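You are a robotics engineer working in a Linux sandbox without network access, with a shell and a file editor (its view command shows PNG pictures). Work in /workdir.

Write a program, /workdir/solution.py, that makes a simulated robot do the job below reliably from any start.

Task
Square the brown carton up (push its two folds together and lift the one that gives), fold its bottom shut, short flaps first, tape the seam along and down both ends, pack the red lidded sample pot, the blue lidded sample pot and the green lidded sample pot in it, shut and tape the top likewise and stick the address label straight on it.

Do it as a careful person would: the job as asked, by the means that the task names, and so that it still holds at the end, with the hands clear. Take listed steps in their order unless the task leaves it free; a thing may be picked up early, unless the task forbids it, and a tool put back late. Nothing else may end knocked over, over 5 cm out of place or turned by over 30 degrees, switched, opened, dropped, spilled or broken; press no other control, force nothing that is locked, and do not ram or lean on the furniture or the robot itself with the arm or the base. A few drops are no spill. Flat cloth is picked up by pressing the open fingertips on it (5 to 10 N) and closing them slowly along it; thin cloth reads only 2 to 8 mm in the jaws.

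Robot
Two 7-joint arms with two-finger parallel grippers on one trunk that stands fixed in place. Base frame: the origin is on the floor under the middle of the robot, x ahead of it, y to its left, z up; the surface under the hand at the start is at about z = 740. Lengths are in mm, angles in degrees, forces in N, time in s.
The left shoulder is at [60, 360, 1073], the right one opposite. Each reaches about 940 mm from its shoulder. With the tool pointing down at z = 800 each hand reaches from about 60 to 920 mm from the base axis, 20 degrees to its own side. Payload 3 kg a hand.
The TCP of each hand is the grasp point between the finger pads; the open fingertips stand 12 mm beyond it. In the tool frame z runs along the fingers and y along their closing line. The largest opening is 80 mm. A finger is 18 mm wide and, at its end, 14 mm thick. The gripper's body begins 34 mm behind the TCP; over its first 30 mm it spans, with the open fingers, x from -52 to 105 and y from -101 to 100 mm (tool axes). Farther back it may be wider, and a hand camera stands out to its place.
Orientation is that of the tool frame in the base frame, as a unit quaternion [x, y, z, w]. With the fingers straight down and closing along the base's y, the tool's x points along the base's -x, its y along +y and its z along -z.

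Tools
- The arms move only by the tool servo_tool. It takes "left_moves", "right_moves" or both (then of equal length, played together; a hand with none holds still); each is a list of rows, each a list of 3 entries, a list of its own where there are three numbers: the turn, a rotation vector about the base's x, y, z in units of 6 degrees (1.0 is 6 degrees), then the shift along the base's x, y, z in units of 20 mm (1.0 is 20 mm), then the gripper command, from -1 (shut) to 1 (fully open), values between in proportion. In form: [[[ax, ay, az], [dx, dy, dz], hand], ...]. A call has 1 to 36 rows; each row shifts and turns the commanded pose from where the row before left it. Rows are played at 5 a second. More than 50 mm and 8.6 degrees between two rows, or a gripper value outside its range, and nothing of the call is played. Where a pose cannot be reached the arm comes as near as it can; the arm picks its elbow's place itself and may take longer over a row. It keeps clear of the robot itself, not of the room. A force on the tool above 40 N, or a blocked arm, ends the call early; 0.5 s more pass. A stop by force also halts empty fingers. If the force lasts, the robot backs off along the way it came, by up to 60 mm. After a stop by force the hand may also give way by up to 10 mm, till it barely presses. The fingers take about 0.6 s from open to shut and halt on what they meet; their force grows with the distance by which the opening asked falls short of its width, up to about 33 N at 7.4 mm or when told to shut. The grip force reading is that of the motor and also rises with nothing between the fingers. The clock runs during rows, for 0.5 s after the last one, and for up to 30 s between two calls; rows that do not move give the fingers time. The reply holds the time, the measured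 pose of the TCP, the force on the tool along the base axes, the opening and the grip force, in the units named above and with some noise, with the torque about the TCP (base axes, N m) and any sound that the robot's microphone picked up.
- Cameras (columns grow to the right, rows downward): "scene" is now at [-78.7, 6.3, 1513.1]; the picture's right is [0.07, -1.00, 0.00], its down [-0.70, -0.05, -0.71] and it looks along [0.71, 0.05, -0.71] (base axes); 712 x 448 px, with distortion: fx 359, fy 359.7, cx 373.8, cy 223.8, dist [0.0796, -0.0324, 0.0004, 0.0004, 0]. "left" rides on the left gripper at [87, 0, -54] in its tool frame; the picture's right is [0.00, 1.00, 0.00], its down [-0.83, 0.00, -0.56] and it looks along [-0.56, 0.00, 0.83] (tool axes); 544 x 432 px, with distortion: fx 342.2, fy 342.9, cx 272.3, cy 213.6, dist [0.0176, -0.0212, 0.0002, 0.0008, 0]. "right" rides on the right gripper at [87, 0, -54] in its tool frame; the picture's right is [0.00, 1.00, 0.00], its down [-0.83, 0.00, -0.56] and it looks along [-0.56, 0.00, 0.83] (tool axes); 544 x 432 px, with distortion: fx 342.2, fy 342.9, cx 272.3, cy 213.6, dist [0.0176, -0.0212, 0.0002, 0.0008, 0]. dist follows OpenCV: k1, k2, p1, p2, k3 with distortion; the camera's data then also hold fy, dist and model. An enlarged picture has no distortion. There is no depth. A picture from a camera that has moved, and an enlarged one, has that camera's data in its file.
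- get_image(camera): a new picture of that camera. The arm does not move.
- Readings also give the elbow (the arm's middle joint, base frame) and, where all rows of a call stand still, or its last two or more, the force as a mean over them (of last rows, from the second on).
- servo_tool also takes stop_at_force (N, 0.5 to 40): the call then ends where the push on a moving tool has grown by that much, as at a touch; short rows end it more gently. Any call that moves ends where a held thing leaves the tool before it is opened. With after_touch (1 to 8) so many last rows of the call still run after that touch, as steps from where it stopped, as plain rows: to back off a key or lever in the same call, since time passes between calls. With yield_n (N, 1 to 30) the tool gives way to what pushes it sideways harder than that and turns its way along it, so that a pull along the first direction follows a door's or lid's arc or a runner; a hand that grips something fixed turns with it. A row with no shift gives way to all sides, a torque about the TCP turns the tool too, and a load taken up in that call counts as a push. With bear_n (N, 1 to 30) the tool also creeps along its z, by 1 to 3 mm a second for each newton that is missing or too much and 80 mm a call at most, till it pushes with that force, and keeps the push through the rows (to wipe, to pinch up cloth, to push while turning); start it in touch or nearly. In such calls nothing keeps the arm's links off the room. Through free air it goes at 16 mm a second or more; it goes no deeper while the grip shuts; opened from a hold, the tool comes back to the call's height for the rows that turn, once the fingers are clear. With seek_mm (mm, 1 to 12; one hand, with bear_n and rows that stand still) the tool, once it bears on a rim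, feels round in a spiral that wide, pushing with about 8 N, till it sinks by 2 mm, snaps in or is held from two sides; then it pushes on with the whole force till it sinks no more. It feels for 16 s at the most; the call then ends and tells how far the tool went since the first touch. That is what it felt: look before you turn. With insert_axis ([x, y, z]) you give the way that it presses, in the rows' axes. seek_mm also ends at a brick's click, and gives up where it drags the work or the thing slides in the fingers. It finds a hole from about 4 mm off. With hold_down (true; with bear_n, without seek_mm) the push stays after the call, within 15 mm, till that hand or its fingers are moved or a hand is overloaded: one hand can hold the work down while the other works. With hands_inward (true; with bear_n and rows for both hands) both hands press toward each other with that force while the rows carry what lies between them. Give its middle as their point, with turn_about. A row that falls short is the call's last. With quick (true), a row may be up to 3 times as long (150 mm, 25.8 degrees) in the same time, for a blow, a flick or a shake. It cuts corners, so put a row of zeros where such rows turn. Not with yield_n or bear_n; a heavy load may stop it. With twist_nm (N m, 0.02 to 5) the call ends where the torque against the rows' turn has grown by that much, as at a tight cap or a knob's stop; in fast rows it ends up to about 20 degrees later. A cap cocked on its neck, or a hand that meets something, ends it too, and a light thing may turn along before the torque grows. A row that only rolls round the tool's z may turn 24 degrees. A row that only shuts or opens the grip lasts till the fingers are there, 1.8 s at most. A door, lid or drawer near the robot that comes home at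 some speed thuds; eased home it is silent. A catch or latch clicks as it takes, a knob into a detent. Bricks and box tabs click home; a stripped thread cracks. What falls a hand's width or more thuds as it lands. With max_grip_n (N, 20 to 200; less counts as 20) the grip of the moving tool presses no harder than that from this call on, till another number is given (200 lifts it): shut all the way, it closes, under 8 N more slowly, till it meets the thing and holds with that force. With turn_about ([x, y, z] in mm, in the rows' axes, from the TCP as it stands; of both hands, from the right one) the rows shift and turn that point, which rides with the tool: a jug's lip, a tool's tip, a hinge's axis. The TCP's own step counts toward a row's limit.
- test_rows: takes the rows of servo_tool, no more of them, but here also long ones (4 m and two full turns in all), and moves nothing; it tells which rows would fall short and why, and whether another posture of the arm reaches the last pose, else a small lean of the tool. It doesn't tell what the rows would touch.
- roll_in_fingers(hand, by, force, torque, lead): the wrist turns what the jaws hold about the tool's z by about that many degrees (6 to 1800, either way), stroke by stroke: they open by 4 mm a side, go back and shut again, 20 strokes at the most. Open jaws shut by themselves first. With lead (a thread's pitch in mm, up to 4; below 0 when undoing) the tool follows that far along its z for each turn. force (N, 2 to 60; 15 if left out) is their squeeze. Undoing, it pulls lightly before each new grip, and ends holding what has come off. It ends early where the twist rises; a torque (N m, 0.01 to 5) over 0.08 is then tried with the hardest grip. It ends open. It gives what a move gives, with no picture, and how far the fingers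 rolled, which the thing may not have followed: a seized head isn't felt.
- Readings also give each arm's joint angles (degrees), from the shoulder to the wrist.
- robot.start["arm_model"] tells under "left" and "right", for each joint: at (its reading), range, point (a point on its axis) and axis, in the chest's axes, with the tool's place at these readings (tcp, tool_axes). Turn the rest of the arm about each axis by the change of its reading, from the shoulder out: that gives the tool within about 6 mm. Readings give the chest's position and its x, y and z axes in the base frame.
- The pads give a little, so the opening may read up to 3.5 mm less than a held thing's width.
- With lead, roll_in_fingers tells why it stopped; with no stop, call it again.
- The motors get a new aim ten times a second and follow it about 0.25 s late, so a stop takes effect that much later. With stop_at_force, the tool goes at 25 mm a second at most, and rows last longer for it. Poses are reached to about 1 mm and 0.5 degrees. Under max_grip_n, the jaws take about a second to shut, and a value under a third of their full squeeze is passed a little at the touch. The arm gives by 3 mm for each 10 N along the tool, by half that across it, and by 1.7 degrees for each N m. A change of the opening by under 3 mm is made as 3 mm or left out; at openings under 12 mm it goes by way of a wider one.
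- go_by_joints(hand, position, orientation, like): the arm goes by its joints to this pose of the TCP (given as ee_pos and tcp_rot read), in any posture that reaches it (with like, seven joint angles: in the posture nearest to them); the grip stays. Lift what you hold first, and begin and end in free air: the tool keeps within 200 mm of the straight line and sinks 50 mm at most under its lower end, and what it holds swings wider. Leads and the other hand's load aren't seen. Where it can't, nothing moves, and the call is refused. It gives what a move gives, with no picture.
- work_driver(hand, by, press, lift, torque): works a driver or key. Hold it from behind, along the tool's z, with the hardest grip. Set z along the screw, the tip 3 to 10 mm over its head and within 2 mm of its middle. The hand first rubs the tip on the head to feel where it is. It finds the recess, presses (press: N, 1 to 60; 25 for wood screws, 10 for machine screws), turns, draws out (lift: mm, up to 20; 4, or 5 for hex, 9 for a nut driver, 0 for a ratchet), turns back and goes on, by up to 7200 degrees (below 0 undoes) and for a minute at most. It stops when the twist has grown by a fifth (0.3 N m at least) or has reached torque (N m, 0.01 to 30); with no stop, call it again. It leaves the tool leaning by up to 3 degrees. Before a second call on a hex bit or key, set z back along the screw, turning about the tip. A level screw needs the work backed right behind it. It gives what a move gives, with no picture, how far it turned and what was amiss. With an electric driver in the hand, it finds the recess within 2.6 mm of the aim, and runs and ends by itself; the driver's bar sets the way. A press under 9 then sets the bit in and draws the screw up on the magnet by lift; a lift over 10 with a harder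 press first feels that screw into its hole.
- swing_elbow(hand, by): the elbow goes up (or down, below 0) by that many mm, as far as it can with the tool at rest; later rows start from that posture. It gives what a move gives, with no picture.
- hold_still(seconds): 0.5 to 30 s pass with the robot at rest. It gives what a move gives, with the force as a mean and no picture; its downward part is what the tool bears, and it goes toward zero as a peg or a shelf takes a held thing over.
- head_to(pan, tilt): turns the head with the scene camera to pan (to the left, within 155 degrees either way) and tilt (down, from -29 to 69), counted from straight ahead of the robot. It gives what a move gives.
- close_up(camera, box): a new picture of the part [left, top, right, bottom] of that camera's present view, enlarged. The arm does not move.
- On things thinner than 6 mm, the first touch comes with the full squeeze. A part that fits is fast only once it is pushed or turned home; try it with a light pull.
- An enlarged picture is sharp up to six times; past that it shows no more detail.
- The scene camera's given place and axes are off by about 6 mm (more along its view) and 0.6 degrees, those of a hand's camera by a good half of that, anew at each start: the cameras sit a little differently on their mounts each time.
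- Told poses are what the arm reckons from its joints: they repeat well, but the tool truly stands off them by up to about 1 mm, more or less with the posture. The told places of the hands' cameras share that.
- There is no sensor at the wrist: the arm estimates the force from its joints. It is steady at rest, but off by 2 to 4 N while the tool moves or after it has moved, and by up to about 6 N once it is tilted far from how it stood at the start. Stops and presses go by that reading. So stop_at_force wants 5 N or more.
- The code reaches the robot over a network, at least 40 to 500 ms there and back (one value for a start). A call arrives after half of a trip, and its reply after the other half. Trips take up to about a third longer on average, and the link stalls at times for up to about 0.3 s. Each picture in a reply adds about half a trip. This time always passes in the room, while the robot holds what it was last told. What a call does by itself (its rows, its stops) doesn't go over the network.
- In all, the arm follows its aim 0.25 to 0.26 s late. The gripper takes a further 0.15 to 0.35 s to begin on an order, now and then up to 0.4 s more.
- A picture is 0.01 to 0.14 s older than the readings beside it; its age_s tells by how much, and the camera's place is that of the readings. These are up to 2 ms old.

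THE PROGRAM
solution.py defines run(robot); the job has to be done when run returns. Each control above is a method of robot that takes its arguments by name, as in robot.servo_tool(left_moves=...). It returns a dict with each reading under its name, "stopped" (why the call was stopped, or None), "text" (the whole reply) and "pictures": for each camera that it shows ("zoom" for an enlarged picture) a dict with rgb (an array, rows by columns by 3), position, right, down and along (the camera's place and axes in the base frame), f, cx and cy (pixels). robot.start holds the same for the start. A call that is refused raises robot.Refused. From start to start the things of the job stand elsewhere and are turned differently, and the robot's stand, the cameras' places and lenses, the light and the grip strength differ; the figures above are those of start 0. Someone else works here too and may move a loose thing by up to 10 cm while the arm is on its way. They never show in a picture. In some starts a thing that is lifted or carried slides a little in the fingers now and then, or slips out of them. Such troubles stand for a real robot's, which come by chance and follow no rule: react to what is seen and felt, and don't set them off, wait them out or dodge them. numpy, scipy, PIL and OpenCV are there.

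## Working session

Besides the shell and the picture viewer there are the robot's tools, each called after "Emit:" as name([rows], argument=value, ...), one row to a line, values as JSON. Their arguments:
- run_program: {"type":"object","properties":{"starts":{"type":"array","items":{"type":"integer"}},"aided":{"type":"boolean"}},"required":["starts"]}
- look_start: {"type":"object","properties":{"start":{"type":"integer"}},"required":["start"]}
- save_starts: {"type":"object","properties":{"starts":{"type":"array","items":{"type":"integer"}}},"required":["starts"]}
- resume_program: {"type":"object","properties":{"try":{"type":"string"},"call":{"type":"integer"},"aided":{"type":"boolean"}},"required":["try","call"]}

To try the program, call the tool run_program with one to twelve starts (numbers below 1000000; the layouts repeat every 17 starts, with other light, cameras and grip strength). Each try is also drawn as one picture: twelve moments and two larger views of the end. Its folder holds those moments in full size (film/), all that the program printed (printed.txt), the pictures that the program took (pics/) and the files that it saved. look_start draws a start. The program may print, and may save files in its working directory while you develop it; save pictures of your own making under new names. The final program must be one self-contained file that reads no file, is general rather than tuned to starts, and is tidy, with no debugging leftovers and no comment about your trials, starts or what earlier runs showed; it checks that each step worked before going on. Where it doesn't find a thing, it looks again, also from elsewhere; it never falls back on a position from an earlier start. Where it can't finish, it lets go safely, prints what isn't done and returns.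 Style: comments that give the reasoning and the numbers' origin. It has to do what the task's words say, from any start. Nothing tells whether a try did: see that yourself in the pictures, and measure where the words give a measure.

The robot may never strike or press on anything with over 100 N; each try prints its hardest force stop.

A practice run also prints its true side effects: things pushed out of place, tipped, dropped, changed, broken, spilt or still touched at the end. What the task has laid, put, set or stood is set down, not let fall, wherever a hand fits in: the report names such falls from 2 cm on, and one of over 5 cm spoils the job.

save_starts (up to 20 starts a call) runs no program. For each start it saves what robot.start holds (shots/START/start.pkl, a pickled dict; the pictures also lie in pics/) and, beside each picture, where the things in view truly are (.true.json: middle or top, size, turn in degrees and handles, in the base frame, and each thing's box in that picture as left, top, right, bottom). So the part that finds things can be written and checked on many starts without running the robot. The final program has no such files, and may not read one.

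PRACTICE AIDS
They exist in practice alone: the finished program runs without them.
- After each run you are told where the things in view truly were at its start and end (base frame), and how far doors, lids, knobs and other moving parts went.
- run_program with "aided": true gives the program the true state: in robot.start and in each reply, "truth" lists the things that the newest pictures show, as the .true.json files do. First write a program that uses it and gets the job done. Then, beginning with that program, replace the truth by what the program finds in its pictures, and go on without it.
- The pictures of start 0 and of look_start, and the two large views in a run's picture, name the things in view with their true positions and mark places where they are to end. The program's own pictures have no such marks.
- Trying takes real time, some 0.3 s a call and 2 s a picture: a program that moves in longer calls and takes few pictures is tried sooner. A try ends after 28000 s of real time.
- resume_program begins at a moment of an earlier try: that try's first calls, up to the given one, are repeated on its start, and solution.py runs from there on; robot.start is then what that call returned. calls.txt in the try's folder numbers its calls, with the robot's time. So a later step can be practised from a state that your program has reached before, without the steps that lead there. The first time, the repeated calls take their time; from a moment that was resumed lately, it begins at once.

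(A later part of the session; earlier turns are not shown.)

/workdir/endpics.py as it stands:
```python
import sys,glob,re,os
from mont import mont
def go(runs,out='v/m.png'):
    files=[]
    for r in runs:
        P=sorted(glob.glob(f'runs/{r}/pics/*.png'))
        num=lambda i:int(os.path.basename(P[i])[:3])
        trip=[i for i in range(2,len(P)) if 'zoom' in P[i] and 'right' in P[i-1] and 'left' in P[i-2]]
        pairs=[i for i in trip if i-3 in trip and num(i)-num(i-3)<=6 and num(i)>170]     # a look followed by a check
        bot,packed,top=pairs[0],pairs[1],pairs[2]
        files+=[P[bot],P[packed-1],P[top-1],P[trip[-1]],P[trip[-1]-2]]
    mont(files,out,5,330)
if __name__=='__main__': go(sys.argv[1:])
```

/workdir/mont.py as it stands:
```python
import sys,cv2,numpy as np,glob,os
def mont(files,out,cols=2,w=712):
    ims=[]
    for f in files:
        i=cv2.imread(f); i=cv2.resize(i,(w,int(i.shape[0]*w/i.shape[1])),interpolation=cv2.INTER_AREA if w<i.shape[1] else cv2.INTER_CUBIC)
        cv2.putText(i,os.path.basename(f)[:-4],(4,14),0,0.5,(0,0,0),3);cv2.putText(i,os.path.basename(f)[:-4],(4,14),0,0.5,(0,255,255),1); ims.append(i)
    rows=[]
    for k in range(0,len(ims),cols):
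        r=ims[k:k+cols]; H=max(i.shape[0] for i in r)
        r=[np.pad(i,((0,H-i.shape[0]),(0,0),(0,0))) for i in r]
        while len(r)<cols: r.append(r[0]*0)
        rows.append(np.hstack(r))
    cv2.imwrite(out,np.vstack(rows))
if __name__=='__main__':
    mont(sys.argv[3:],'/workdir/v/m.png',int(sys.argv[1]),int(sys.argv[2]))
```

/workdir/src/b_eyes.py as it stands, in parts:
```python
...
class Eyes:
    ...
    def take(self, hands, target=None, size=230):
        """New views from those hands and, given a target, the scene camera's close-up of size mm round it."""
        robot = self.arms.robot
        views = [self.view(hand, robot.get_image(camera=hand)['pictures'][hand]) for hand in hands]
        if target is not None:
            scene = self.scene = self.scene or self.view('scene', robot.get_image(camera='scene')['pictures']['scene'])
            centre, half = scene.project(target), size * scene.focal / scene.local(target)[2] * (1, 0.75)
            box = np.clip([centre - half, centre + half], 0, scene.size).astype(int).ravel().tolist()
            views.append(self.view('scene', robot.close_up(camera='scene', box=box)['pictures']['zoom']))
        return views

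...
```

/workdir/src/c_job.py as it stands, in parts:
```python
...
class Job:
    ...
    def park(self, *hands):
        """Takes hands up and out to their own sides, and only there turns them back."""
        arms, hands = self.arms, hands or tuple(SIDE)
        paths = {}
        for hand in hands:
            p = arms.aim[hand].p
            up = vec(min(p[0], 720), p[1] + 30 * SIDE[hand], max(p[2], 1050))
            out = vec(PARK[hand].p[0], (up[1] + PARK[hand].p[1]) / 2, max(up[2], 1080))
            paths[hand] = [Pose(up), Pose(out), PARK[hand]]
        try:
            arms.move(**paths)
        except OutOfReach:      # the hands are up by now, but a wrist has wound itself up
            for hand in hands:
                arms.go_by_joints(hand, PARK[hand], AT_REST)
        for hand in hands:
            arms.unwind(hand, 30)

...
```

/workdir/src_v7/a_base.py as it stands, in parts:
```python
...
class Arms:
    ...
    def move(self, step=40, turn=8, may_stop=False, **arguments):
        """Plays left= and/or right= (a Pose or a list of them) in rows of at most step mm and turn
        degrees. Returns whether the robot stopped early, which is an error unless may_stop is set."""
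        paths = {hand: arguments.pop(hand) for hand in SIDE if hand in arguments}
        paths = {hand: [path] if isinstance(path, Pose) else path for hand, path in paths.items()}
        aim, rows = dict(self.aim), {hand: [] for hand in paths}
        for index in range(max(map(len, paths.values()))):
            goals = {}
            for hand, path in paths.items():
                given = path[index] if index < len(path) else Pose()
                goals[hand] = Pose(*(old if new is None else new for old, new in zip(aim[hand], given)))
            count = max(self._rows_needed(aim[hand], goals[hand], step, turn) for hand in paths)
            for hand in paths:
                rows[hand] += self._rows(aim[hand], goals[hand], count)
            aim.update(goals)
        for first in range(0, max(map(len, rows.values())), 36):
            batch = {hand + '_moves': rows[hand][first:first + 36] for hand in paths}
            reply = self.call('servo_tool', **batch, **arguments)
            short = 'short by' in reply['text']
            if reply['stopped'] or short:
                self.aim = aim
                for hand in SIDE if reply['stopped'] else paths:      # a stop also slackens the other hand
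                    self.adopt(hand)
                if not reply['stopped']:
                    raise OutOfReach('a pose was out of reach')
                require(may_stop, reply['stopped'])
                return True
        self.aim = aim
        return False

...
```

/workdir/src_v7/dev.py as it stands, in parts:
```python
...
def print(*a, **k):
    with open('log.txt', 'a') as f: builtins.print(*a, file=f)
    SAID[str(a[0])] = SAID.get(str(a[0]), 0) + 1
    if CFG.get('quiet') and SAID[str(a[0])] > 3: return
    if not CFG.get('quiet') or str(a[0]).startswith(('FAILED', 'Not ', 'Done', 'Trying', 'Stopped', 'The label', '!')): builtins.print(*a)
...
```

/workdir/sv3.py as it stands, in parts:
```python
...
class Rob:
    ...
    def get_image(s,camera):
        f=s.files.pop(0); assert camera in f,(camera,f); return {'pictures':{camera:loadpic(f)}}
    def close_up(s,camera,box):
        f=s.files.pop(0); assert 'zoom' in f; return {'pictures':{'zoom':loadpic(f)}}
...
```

```bash
cd /workdir && python3 endpics.py 151_start135 151_start136 151_start137 151_start139 151_start140 && cp v/m.png v/m1.png && python3 endpics.py 151_start141 151_start142 151_start143 151_start144 && cp v/m.png v/m2.png; sed -n '270,423p' runs/151_start138/calls.txt | sed 's/ s / /; s/servo_tool/S/; s/get_image/img/; s/close_up/zoom/; s/go_by_joints/J/' | tr '\n' ';'; ls runs/151_start138/pics | grep png | sed -n '/^[34]/p' | tr '\n' ' '
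```

```text
270 629.3 S;271 629.5 img;272 629.9 zoom;273 632.1 S;274 632.3 img;275 639.3 S;276 640.6 S;277 644.5 S;278 646.6 S;279 647.9 S;280 650.7 S;281 650.9 img;282 651.3 zoom;283 653.5 S;284 653.7 img;285 662.5 S;286 664.8 J;287 666.9 S;288 667.1 img;289 669.7 S;290 669.9 img;291 672.3 S;292 674.1 S;293 677.4 S;294 679.5 S;295 683.6 S;296 683.8 zoom;297 688.0 S;298 688.9 S;299 690.8 S;300 692.4 S;301 695.3 S;302 700.6 S;303 703.3 S;304 705.0 S;305 707.3 S;306 711.0 S;307 714.1 S;308 714.3 img;309 714.6 img;310 714.9 zoom;311 732.8 S;312 733.9 S;313 737.0 S;314 737.9 S;315 739.8 S;316 742.7 S;317 742.9 img;318 743.2 zoom;319 745.5 S;320 745.7 img;321 751.9 S;322 753.1 S;323 757.1 S;324 759.0 S;325 761.0 S;326 762.7 S;327 762.9 img;328 763.3 zoom;329 766.2 S;330 766.5 img;331 775.0 S;332 776.9 S;333 777.1 img;334 780.2 S;335 781.5 S;336 781.7 img;337 782.0 zoom;338 784.9 S;339 785.1 img;340 786.9 S;341 787.1 img;342 789.6 S;343 792.1 S;344 796.2 S;345 798.7 S;346 802.6 S;347 802.8 zoom;348 806.9 S;349 807.8 S;350 809.7 S;351 811.6 S;352 813.3 S;353 815.0 S;354 820.1 S;355 824.0 S;356 825.6 S;357 830.1 S;358 831.6 S;359 838.9 S;360 840.3 S;361 843.6 S;362 849.3 S;363 851.9 S;364 853.0 S;365 855.3 S;366 861.5 S;367 865.0 J;368 867.3 S;369 867.5 img;370 867.9 img;371 868.2 zoom;372 884.8 S;373 886.1 S;374 887.3 S;375 889.0 S;376 890.9 S;377 893.6 S;378 893.8 img;379 894.1 zoom;380 896.4 S;381 896.6 img;382 902.8 S;383 904.1 S;384 908.1 S;385 910.0 S;386 911.3 S;387 913.0 S;388 913.2 img;389 913.5 zoom;390 915.7 S;391 915.9 img;392 924.8 S;393 926.9 S;394 927.1 img;395 929.0 S;396 929.2 img;397 931.6 S;398 933.6 S;399 937.1 S;400 940.3 S;401 944.4 S;402 944.6 zoom;403 948.9 S;404 949.8 S;405 951.7 S;406 953.6 S;407 955.3 S;408 957.0 S;409 962.1 S;410 966.0 S;411 967.5 S;412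 972.0 S;413 973.5 S;414 980.8 S;415 982.2 S;416 985.7 S;417 992.0 S;418 994.6 S;419 995.9 S;420 998.2 S;421 1004.3 S;422 1006.8 J;423 1009.2 J;304_right.png 305_zoom.png 307_right.png 314_left.png 315_zoom.png 317_left.png 325_right.png 326_zoom.png 328_right.png 332_right.png 334_right.png 340_zoom.png 353_left.png 354_right.png 355_zoom.png 363_left.png 364_zoom.png 366_left.png 373_right.png 374_zoom.png 376_right.png 380_right.png 383_right.png 384_zoom.png 386_right.png 388_right.png 394_zoom.png 418_left.png 419_right.png 420_zoom.png 427_left.png 428_zoom.png 430_left.png 438_right.png 439_zoom.png 441_right.png 444_right.png 446_right.png 452_zoom.png 
```

View /workdir/runs/151_start138/film.png

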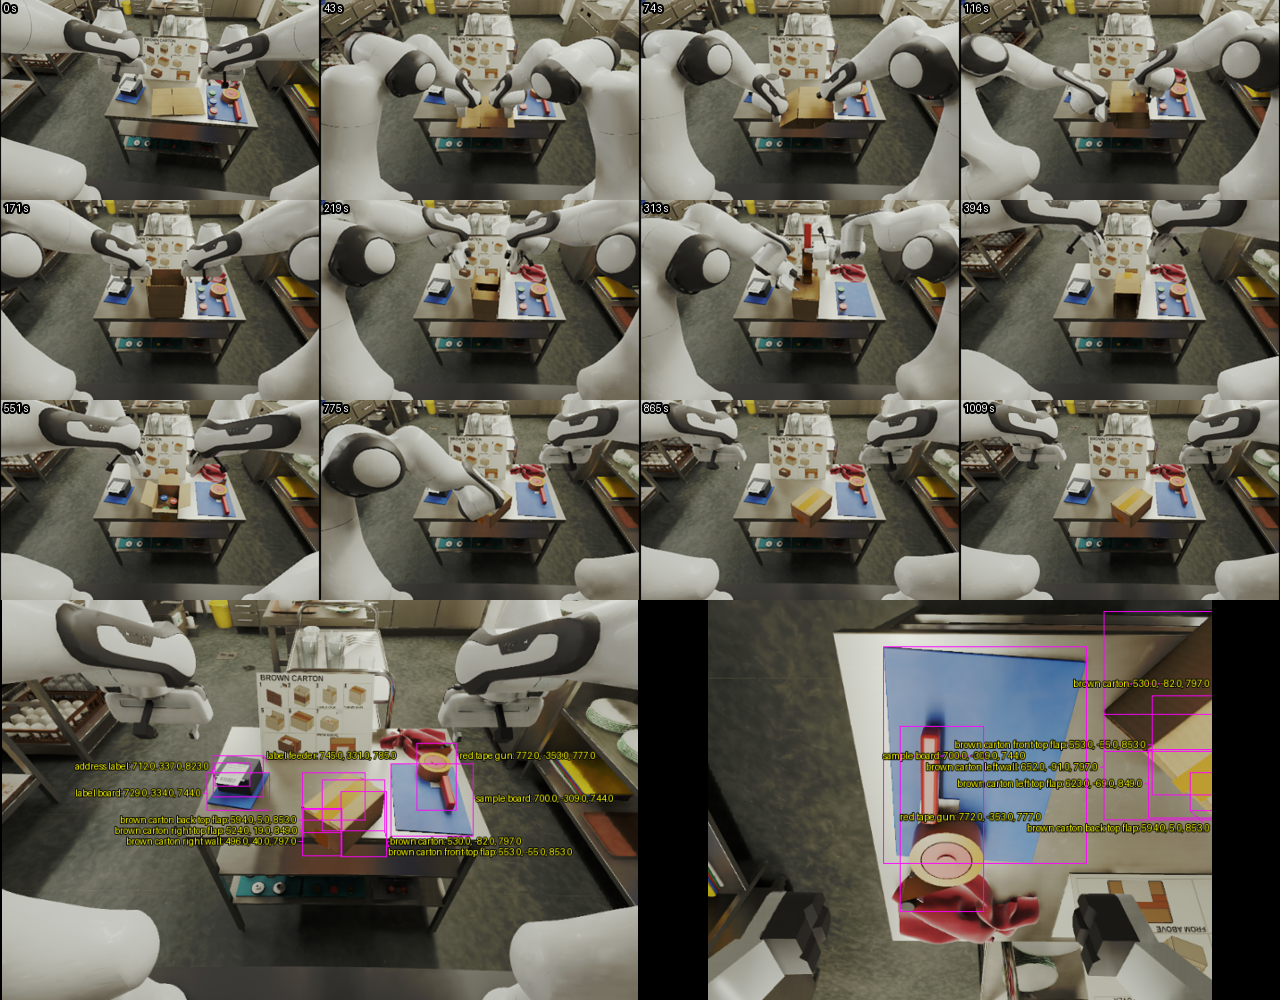

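View /workdir/v/m1.png

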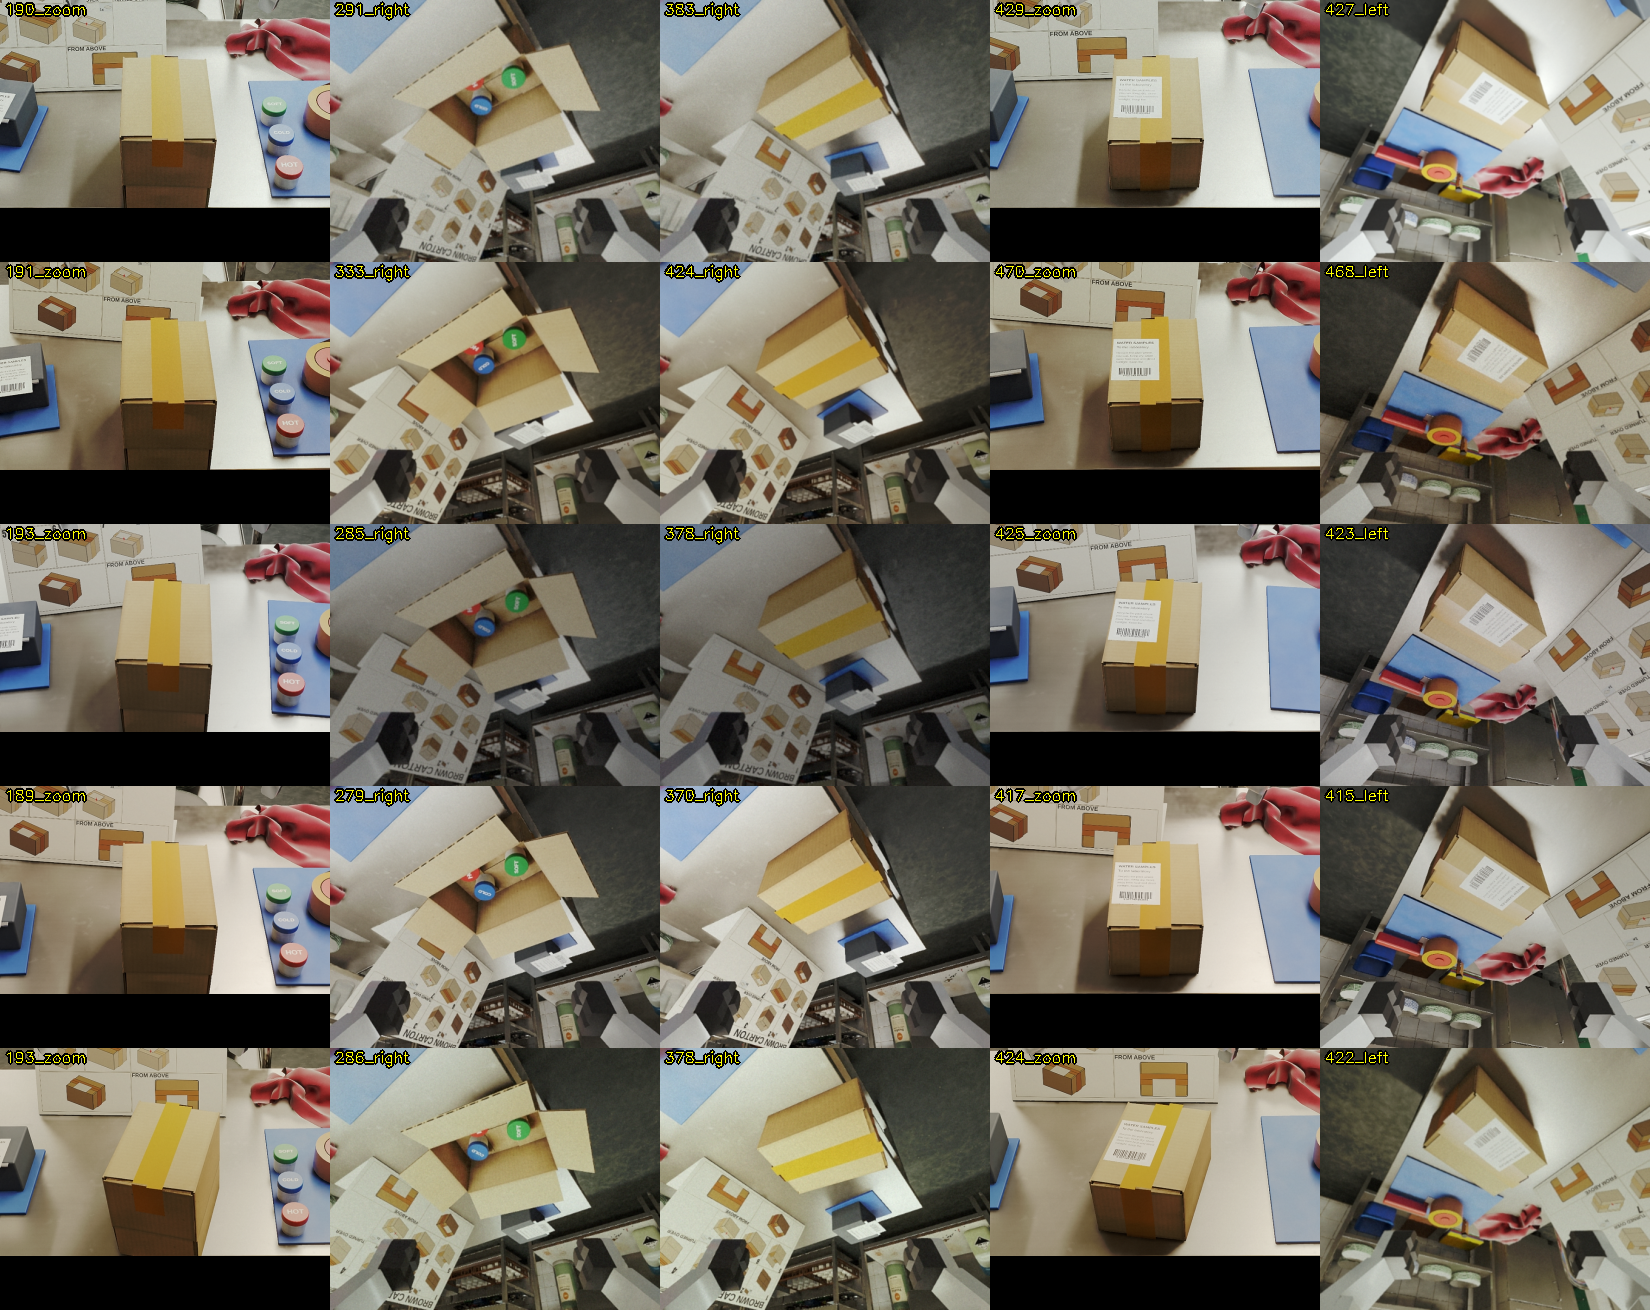

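View /workdir/v/m2.png

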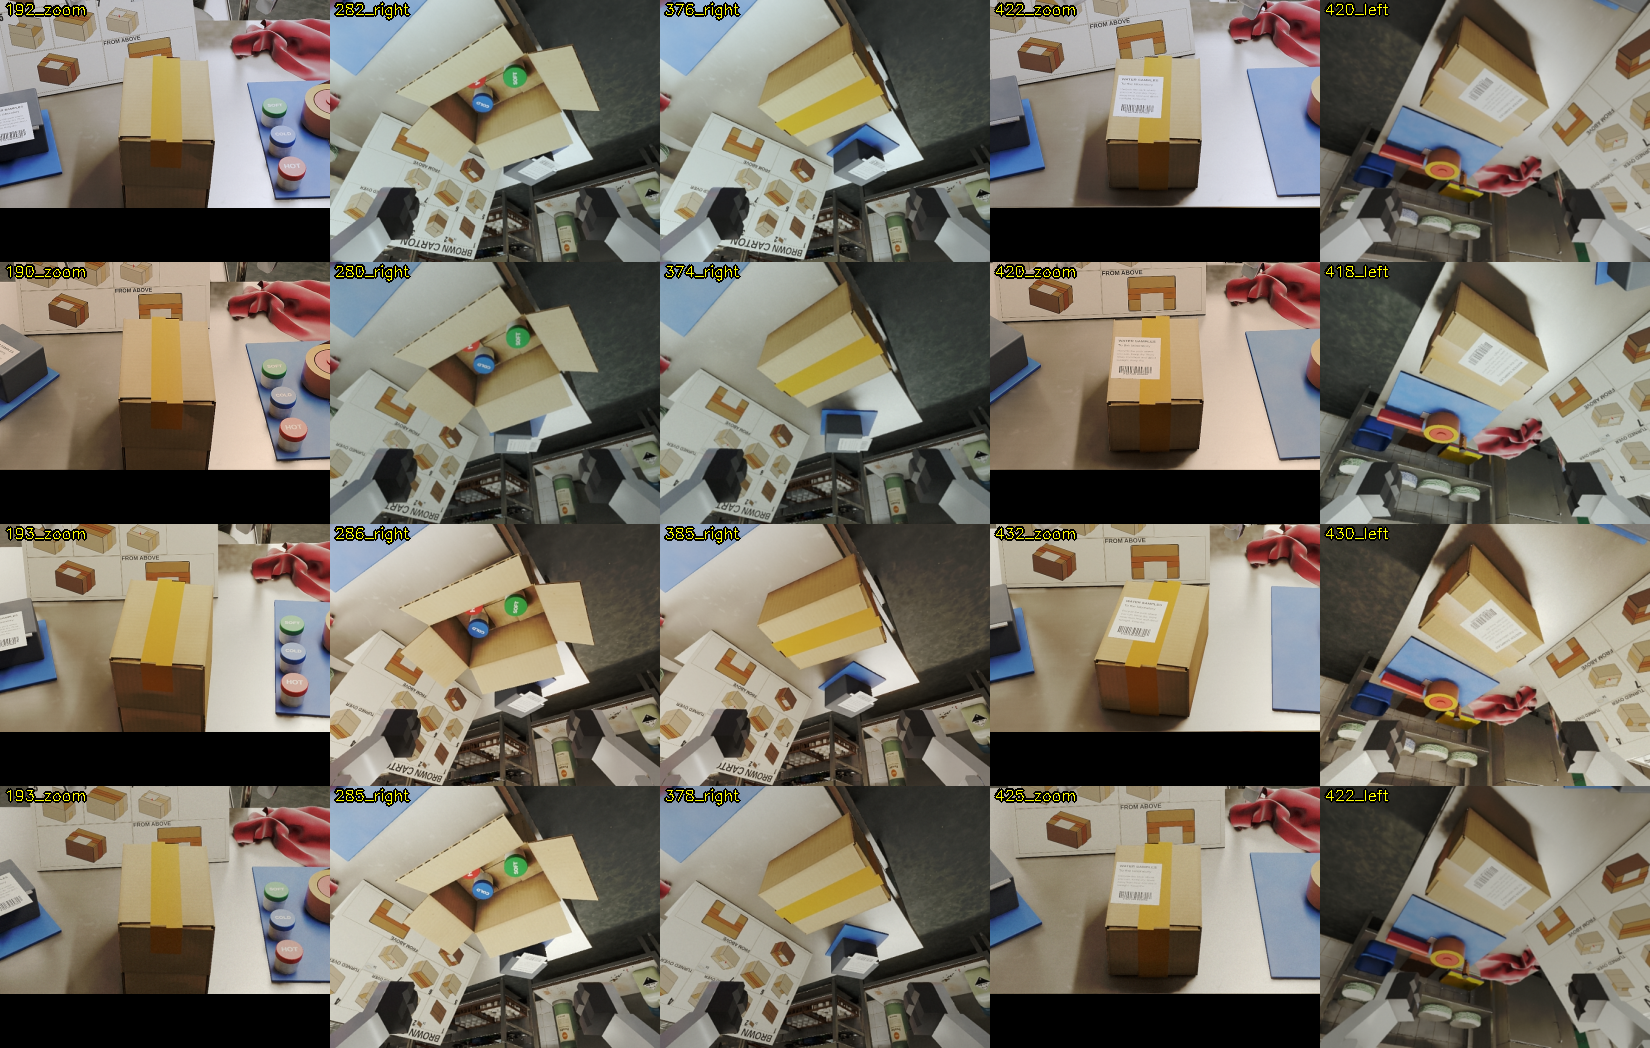

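```bash
cd /workdir && cat > solution.py <<'P'
def run(robot):
    print('\n'.join(l for l in robot.start['text'].split('\n') if not l.startswith(('left_j','left_e','chest','head'))))
    robot.close_up(camera='scene', box=[280,60,520,300])
    robot.get_image(camera='right')
P
python3 -c "
from mont import mont
d='runs/151_start138/pics/'
mont([d+x+'.png' for x in ('334_right','340_zoom','353_left','354_right','355_zoom','380_right')],'v/m3.png',3,560)"
```

```text
(no output)
```

Emit:
resume_program(try="151_start138", call=299)

```text
start 138: the program ran to its end; ended at 692 s after 2 calls; force stops 0; side effects: wc gun is still touched; wc carton back top is still touched; wc carton front top is still touched; picture: runs/152_start138/film.png
truly, at the start (base frame, mm): brown carton middle [674.0, 77.0, 742.0], turned -83.0 degrees; red lidded sample pot middle [582.0, -216.0, 770.0], turned -93.0 degrees; brown carton inside top [624.0, 71.0, 813.0], turned -83.0 degrees; blue lidded sample pot middle [662.0, -220.0, 770.0], turned -93.0 degrees; green lidded sample pot middle [741.0, -224.0, 770.0], turned -93.0 degrees; address label middle [712.0, 337.0, 823.0], turned -101.0 degrees; brown carton right bottom flap middle [607.0, -102.0, 744.0], turned to -0.0 degrees (shut 90.0, open 0.0); brown carton back bottom flap middle [600.0, -73.0, 751.0], turned to 0.0 degrees (shut 90.0, open 0.0); red tape gun middle [694.0, -347.0, 777.0], turned -3.0 degrees; sample board middle [703.0, -308.0, 744.0], turned -93.0 degrees; brown carton back wall middle [690.0, -62.0, 751.0], turned to 178.0 degrees (shut 90.0, open 0.0); brown carton back top flap middle [781.0, -51.0, 751.0], turned to 0.0 degrees (shut 90.0, open 0.0); brown carton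 left bottom flap middle [583.0, 97.0, 748.0], turned to 0.0 degrees (shut 90.0, open 0.0); brown carton front bottom flap middle [583.0, 66.0, 742.0], turned to 0.0 degrees (shut 90.0, open 0.0); label feeder middle [745.0, 331.0, 785.0], turned -101.0 degrees; brown carton left wall middle [670.0, 107.0, 748.0], turned to 2.0 degrees (shut 90.0, open 0.0)
truly, at the end (base frame, mm): brown carton middle [601.0, -66.0, 797.0], turned 175.0 degrees; brown carton inside top [607.0, 6.0, 748.0], turned 175.0 degrees; address label middle [712.0, 337.0, 823.0], turned -101.0 degrees; brown carton right top flap middle [538.0, 13.0, 849.0], turned to 90.0 degrees (shut 90.0, open 0.0); brown carton back top flap middle [604.0, 42.0, 853.0], turned to 90.3 degrees (shut 90.0, open 0.0); brown carton right wall middle [503.0, 15.0, 797.0], turned to 87.2 degrees (shut 90.0, open 0.0); brown carton front top flap middle [604.0, -30.0, 853.0], turned to 90.3 degrees (shut 90.0, open 0.0); brown carton back wall middle [607.0, 78.0, 797.0], turned to 92.8 degrees (shut 90.0, open 0.0); brown carton left top flap middle [670.0, -1.0, 849.0], turned to 90.0 degrees (shut 90.0, open 0.0); red tape gun middle [785.0, -11.0, 887.0], turned -175.0 degrees; brown carton back bottom flap middle [604.0, 42.0, 742.0], turned to 90.0 degrees (shut 90.0, open 0.0); brown carton front bottom flap middle [604.0, -30.0, 742.0], turned to 90.0 degrees (shut 90.0, open 0.0); brown carton left bottom flap middle [670.0, -1.0, 745.0], turned to 89.7 degrees (shut 90.0, open 0.0); brown carton left wall middle [706.0, -3.0, 797.0], turned to 87.2 degrees (shut 90.0, open 0.0); carton leaflet middle [991.0, 77.0, 873.0], turned -90.0 degrees; sample board middle [702.0, -308.0, 744.0], turned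 -93.0 degrees
truly, parts that move: brown carton right bottom flap turns from 90 (shut) to 0 (open) degrees: -0 at the start, -0 to 172 on the way, 89.7 at the end; brown carton back bottom flap turns from 90 (shut) to 0 (open) degrees: 0 at the start, 0 to 90.4 on the way, 90 at the end; brown carton back wall turns from 90 (shut) to 0 (open) degrees: 178 at the start, 45 to 178 on the way, 92.8 at the end; brown carton back top flap turns from 90 (shut) to 0 (open) degrees: 0 at the start, -123.6 to 90.4 on the way, 90.3 at the end; brown carton left bottom flap turns from 90 (shut) to 0 (open) degrees: 0 at the start, 0 to 172 on the way, 89.7 at the end; brown carton front bottom flap turns from 90 (shut) to 0 (open) degrees: 0 at the start, -0.1 to 90.4 on the way, 90 at the end; brown carton left wall turns from 90 (shut) to 0 (open) degrees: 2 at the start, 2 to 135 on the way, 87.2 at the end; brown carton left top flap turns from 90 (shut) to 0 (open) degrees: 0 at the start, -108.2 to 135 on the way, 90 at the end
time: 690.8
left_tcp_rot: [0.045, 0.964, -0.013, 0.26]
left_force: [-0.1, -3.4, 15.5]
left_wrist_torque: [0.24, -0.01, 0.31]
left_finger_gap: 49.6
left_gripper_force: 0.1
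right_ee_pos: [781.4, -4.6, 1007.1]
right_tcp_rot: [0.54, 0.456, 0.498, -0.502]
right_force: [8.5, -3.6, 35.2]
right_wrist_torque: [0.44, 0.96, 0.16]
right_finger_gap: 22.0
right_gripper_force: 44.8
right_joint angles: [-3.5, 52.8, 26.5, 75.9, 83.8, 63.6, 57.8]
right_elbow: [358.1, -342.1, 1205.1]
right joints allow a turn about the tool's z of: [60.0, -260.0]
```

View /workdir/v/m3.png

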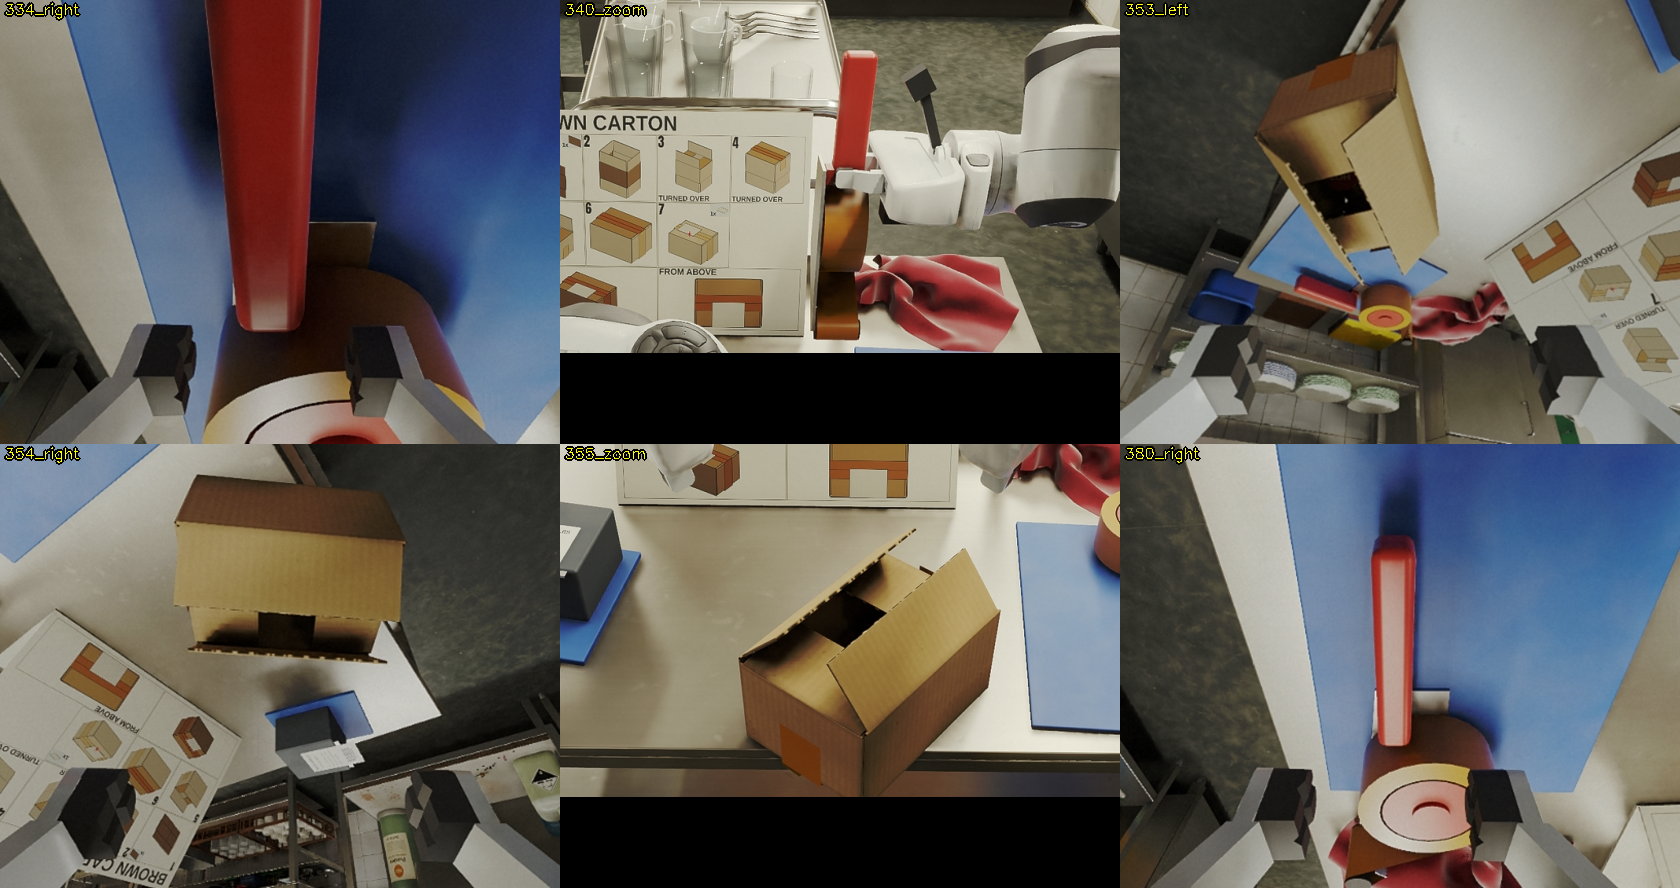

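```bash
cd /workdir && cp solution_v7.py solution.py; ls runs/152_start138/pics runs/149_start129/pics; python3 -c "
from mont import mont
import glob
mont(sorted(glob.glob('runs/152_start138/pics/*.png'))[-2:]+sorted(glob.glob('runs/149_start129/pics/*.png'))[-2:],'v/m.png',2,620)"; sed -n 120,260p src/dev.py | cut -c1-260; cat exp.py | head -60
```

```text
runs/149_start129/pics:
359_zoom.json
359_zoom.png
360_right.json
360_right.png

runs/152_start138/pics:
346_zoom.json
346_zoom.png
347_right.json
347_right.png
    LOOKS.append(dict(kind=k.pop('kind', who[-1]), who=who, n=r.n, stage=STAGE[0], read={k: v for k, v in s.arms.read.items() if k not in ('pictures', 'truth', 'arm_model')}, shots=r.shots, T=copy.deepcopy(r.T), mounts=s.mounts.copy(), known=s.known.copy(), ca
    pickle.dump(LOOKS, open('looks.pkl', 'wb')); return v
@wrap(Eyes, 'refine')
def _(old, s, *a, **k):
    o = old(s, *a, **k); s.shares = o[1]; s.seen = o[0]; return o
@wrap(Eyes, 'find')
def _(old, s, guesses, views, reach=36, turn=12, fixed=()):
    o = old(s, guesses, views, reach, turn, fixed); t = s.seen[0]
    if not o or not isinstance(t, Carton): print('   find' if o else '! not found', caller()[-1], show(t), 'q %.2f best %.2f' % (s.shares[0], max(fitness(t.solids(), [v], 3, fixed)[0, 0] for v in views)))
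    return o
@wrap(Eyes, 'still_there')
def _(old, s, *a, **k):
    o = old(s, *a, **k); print('   still' if o else '! gone', show(s.seen[0]), 'q %.2f d %.1f' % (s.shares[0], s.seen[0].apart(a[0]))); return o
@wrap(Eyes, 'in_hand')
def _(old, s, *a, **k):
    o = old(s, *a, **k)
    if o and isinstance(o.thing, Gun): o = replace(o, x=o.x + CFG.get('gunx', 0))
    print('   in hand' if o else '! not in hand', show(o or s.seen[0]), 'q %.2f' % s.shares[0]); return o
@wrap(Job, 'inspect_gun')
def _(old, s):
    o = old(s); print('!   roller moved' if o > 7 else '    roller moved', '%.1f' % o); return o
@wrap(Job, 'look')
def _(old, s, *a, **k):
    o = old(s, *a, **k); t = show(o); print('!  look' if '<<<' in t else '   look', caller()[-1], t, 'q %.2f' % s.eyes.shares[0]); return o
def snap(job, kind):
    a = job.arms; job.eyes.take(['right']); LOOKS[-1]['kind'] = kind
    T = a.robot.T; R, p = a.attitude('right'), a.place('right')
    if kind.startswith('gun') and 'red tape gun' in T:
        g = T['red tape gun']; h, c = R.T @ (vec(*g['handles'][0]) - p), R.T @ (vec(*g['centre']) - p); d = h - c; yaw = -np.degrees(np.arctan2(d[2], d[0])); t = h - rot(Y, yaw) @ vec(GUN_GRIP, 0, -2); v = vec(t[0], t[2], yaw)
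        ch = abs(v - GUN[0]).max() if kind != 'gun lifted' else abs(v).max() - 1; GUN[0] = v
        print('!   slid' if ch > 2.2 or abs(h[1]) > 3 else '   ', kind, v, 'y %.0f' % h[1], a.gap('right'), 'FL', a.force('left'), T.get('brown carton', {}).get('centre'))
    if kind.startswith('pot'):
        for n, t in T.items():
            if 'pot' in n and t['centre'][2] > 880: v = R.T @ (vec(*t['centre']) - p); print('!   slid' if abs(v - (-6.5, 0, 22)).max() > 4 else '   ', kind, v, t.get('tilt'), a.gap('right'))
Job.snap = snap
@wrap(Arms, 'move')
def _(old, s, *a, **k):
    o = old(s, *a, **k)
    lines = [x.lineno for x in traceback.extract_stack()]
    for key in [k for k in CFG if k.startswith('fail')]:
        if CFG[key] in lines: CFG[key] = -1; raise Failed('injected ' + key)
    return o
def pack_(x):
    if dataclasses.is_dataclass(x): return ('thing', type(x).__name__, x.__dict__)
    return {k: pack_(v) for k, v in x.items()} if isinstance(x, dict) else x
def unpack_(x):
    if isinstance(x, tuple) and x and isinstance(x[0], str) and x[0] == 'thing': return globals()[x[1]](**x[2])
    return {k: unpack_(v) for k, v in x.items()} if isinstance(x, dict) else x
if CFG.get('exp'): exec(open('/workdir/exp.py').read())
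def run(robot):
    st = pickle.load(open(CFG['state'], 'rb')) if CFG.get('state') else None
    p = Proxy(robot, st['n'] if st else 0); p.fmax = {h: 0 for h in SIDE}
    if st and 'left_ee_pos' not in p.start: p.start = st['read']
    job = JOB[0] = Job(p)
    if st:
        job.arms.aim = {h: Pose(*v) for h, v in st['aim'].items()}
        job.__dict__.update(unpack_(st['job'])); job.eyes.mounts[:], job.eyes.known = st['eyes']
    for i, (name, step) in enumerate(job.plan()):
        if st and i < st['i']: continue
        if i >= CFG.get('stop', 99): return
        if i:
            d = pack_({k: v for k, v in job.__dict__.items() if k not in ('arms', 'eyes', 'release', 'gun')})
            pickle.dump(dict(i=i, n=p.n, job=d, aim={h: tuple(v) for h, v in job.arms.aim.items()}, read={k: v for k, v in job.arms.read.items() if k not in ('pictures', 'truth')},
                             eyes=(job.eyes.mounts, job.eyes.known)), open('state%02d.pkl' % i, 'wb'))
        STAGE[0] = name; p.fmax = {h: 0 for h in SIDE}
        print('%d %s [call %d t%.0f]' % (i, name, p.n, job.arms.read.get('time', 0)))
        try: job.attempt(step, int(CFG.get('tries', 3)))
        except Exception as e:
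            print('FAILED', i, traceback.format_exc(limit=-3)[-900:] if not isinstance(e, Failed) else (e, [f.lineno for f in traceback.extract_tb(e.__traceback__)][1:]))
            p.get_image(camera='scene'); p.close_up(camera='scene', box=[280, 110, 520, 290]); return
        print('   fmax %.0f %.0f' % tuple(p.fmax.values()), job.arms.sounds or ''); job.arms.sounds.clear()
    print('Done.')
# Topples pots on purpose, then lets the program recover; records every pot search with the truth.
DATA = []; PICS = []; STATE = dict(on=False, want=None)
def true_pot(s, colour):
    s.arms.robot.T = {}; s.arms.robot.close_up(camera='scene', box=[330, 130, 650, 370]); return s.arms.robot.T.get(colour + ' lidded sample pot')
@wrap(Eyes, 'view')
def _(old, s, camera, picture):
    v = old(s, camera, picture); v.raw = (camera, picture, [tuple(b) for b in v.blocks]); return v
def record(kind, s, thing, views, reach, fixed, o):
    if isinstance(thing, Pot) and STATE['on']:
        t = s.arms.robot.T.get(thing.colour + ' lidded sample pot')
        DATA.append(dict(kind=kind, pot=thing.__dict__, pics=[v.raw for v in views], reach=reach, fixed=[tuple(b) for b in fixed], mounts=s.mounts.copy(), known=s.known, true=t, out=o.__dict__ if isinstance(o, Pot) else o))
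        pickle.dump(DATA, open('fallen.pkl', 'wb'))
@wrap(Eyes, 'find')
def _(old, s, guesses, views, reach=36, turn=12, fixed=()):
    o = old(s, guesses, views, reach, turn, fixed); len(guesses) == 1 and record("find", s, guesses[0], views, reach, fixed, o); return o
@wrap(Eyes, 'still_there')
def _(old, s, thing, views, fixed=()):
    o = old(s, thing, views, fixed); record('still', s, thing, views, 0, fixed, o); return o
@wrap(Job, 'right_pot')
def _(old, s, pot):
    STATE['log'].append('%d/%d' % (pot.tilt, pot.yaw)); return old(s, pot)
@wrap(Job, 'seek')
def _(old, s, *a):
    STATE.setdefault('log', []).append('seek'); return old(s, *a)
def put(s, x, y, R, height, gap=64):
    a = s.arms
    a.move(right=Pose(vec(x, y, CARRY_Z), R))
    a.move(right=Pose(vec(x, y, height + 25)), step=20); a.move(right=Pose(vec(x, y, height)), step=5)
    a.move(right=Pose(gap=gap))
    a.move(right=[Pose(vec(x, y, height + 25) - 25 * R[:, 2]), Pose(vec(x, y, CARRY_Z))], step=15)
def grab(s, g):
    a = s.arms; a.move(right=[Pose(vec(*g.p[:2], CARRY_Z), g.R, g.gap), shifted(g, 40 * Z)]); a.move(right=g, step=5); a.move(right=Pose(gap=0)); a.move(right=Pose(vec(*g.p[:2], CARRY_Z)), step=20)
def topple(s, colour, mode, rng):
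    name = colour + ' pot'; slot = POT_SLOTS[colour]; POT_SLOTS[colour] = slot[:-1] + (0,)
    s.take_pot(name); POT_SLOTS[colour] = slot; home = s.loose[name]
    x, y, _ = s.board.frame().point(-130, 65, 0); R = rot(Z, 70) @ rot(Y, -65) @ down(X)
    while True:
        px, py, _ = s.board.frame().point(rng.uniform(-135, 100), rng.choice([rng.uniform(0, 90), rng.uniform(0, 90), rng.uniform(143, 155)]), 0)
        ring = np.array([(px + 48 * cosd(k), py + 48 * sind(k), 760) for k in range(0, 360, 20)] + [(px, py, 760)])
        if not hidden(ring, vec(px, py, 9999), s.others(home)).any() and (s.board.bears(Thing(px, py)) or s.carton.rests_on != 'side'): break
    foot = BOARD_TOP if s.board.bears(Thing(px, py)) else TABLE
    if mode == 'drop':
        return put(s, px, py, rot(Z, 70) @ rot(Y, -rng.uniform(20, 65)) @ down(X), 900)
    put(s, x, y, R, BOARD_TOP + 45)
    t = true_pot(s, colour); lying = Pot(*t['centre'][:2], 250, colour, tilt=ON_SIDE)
    if mode == 'side':
        grab(s, s.pot_grip(lying)); put(s, px, py, rot(Z, rng.uniform(-165, 110)) @ DOWN, foot + 31)
        if rng.random() < .3:
            pass
    elif mode == 'back':
        grab(s, Pose(lying.frame(BOARD_TOP + 27).origin, down(rot(Z, 70) @ X), 64)); put(s, px, py, rot(Z, rng.uniform(-70, 15)) @ DOWN, foot + 30)
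    else:
        grab(s, Pose(lying.frame(BOARD_TOP + 27).point(-10, 0, 0), down(rot(Z, 70) @ X), 64)); put(s, x, y, R, BOARD_TOP + 45)
        t = true_pot(s, colour); grab(s, Pose(vec(*t['centre'][:2], BOARD_TOP + POT_GRIP), down(-Y), 60)); put(s, px, py, down(-Y), foot + POT_GRIP + 2)
def trial(s, colour, mode, rng):
    STATE['on'] = False; topple(s, colour, mode, rng); s.park('right'); t = true_pot(s, colour); STATE.update(on=True, log=[])
    return '! %s %s %s' % (colour, mode, t and (t['centre'], t.get('tilt')))
def experiment(s):
    s.park()
    rng = np.random.default_rng(int(abs(s.board.x * 1000)) % 9999)
```

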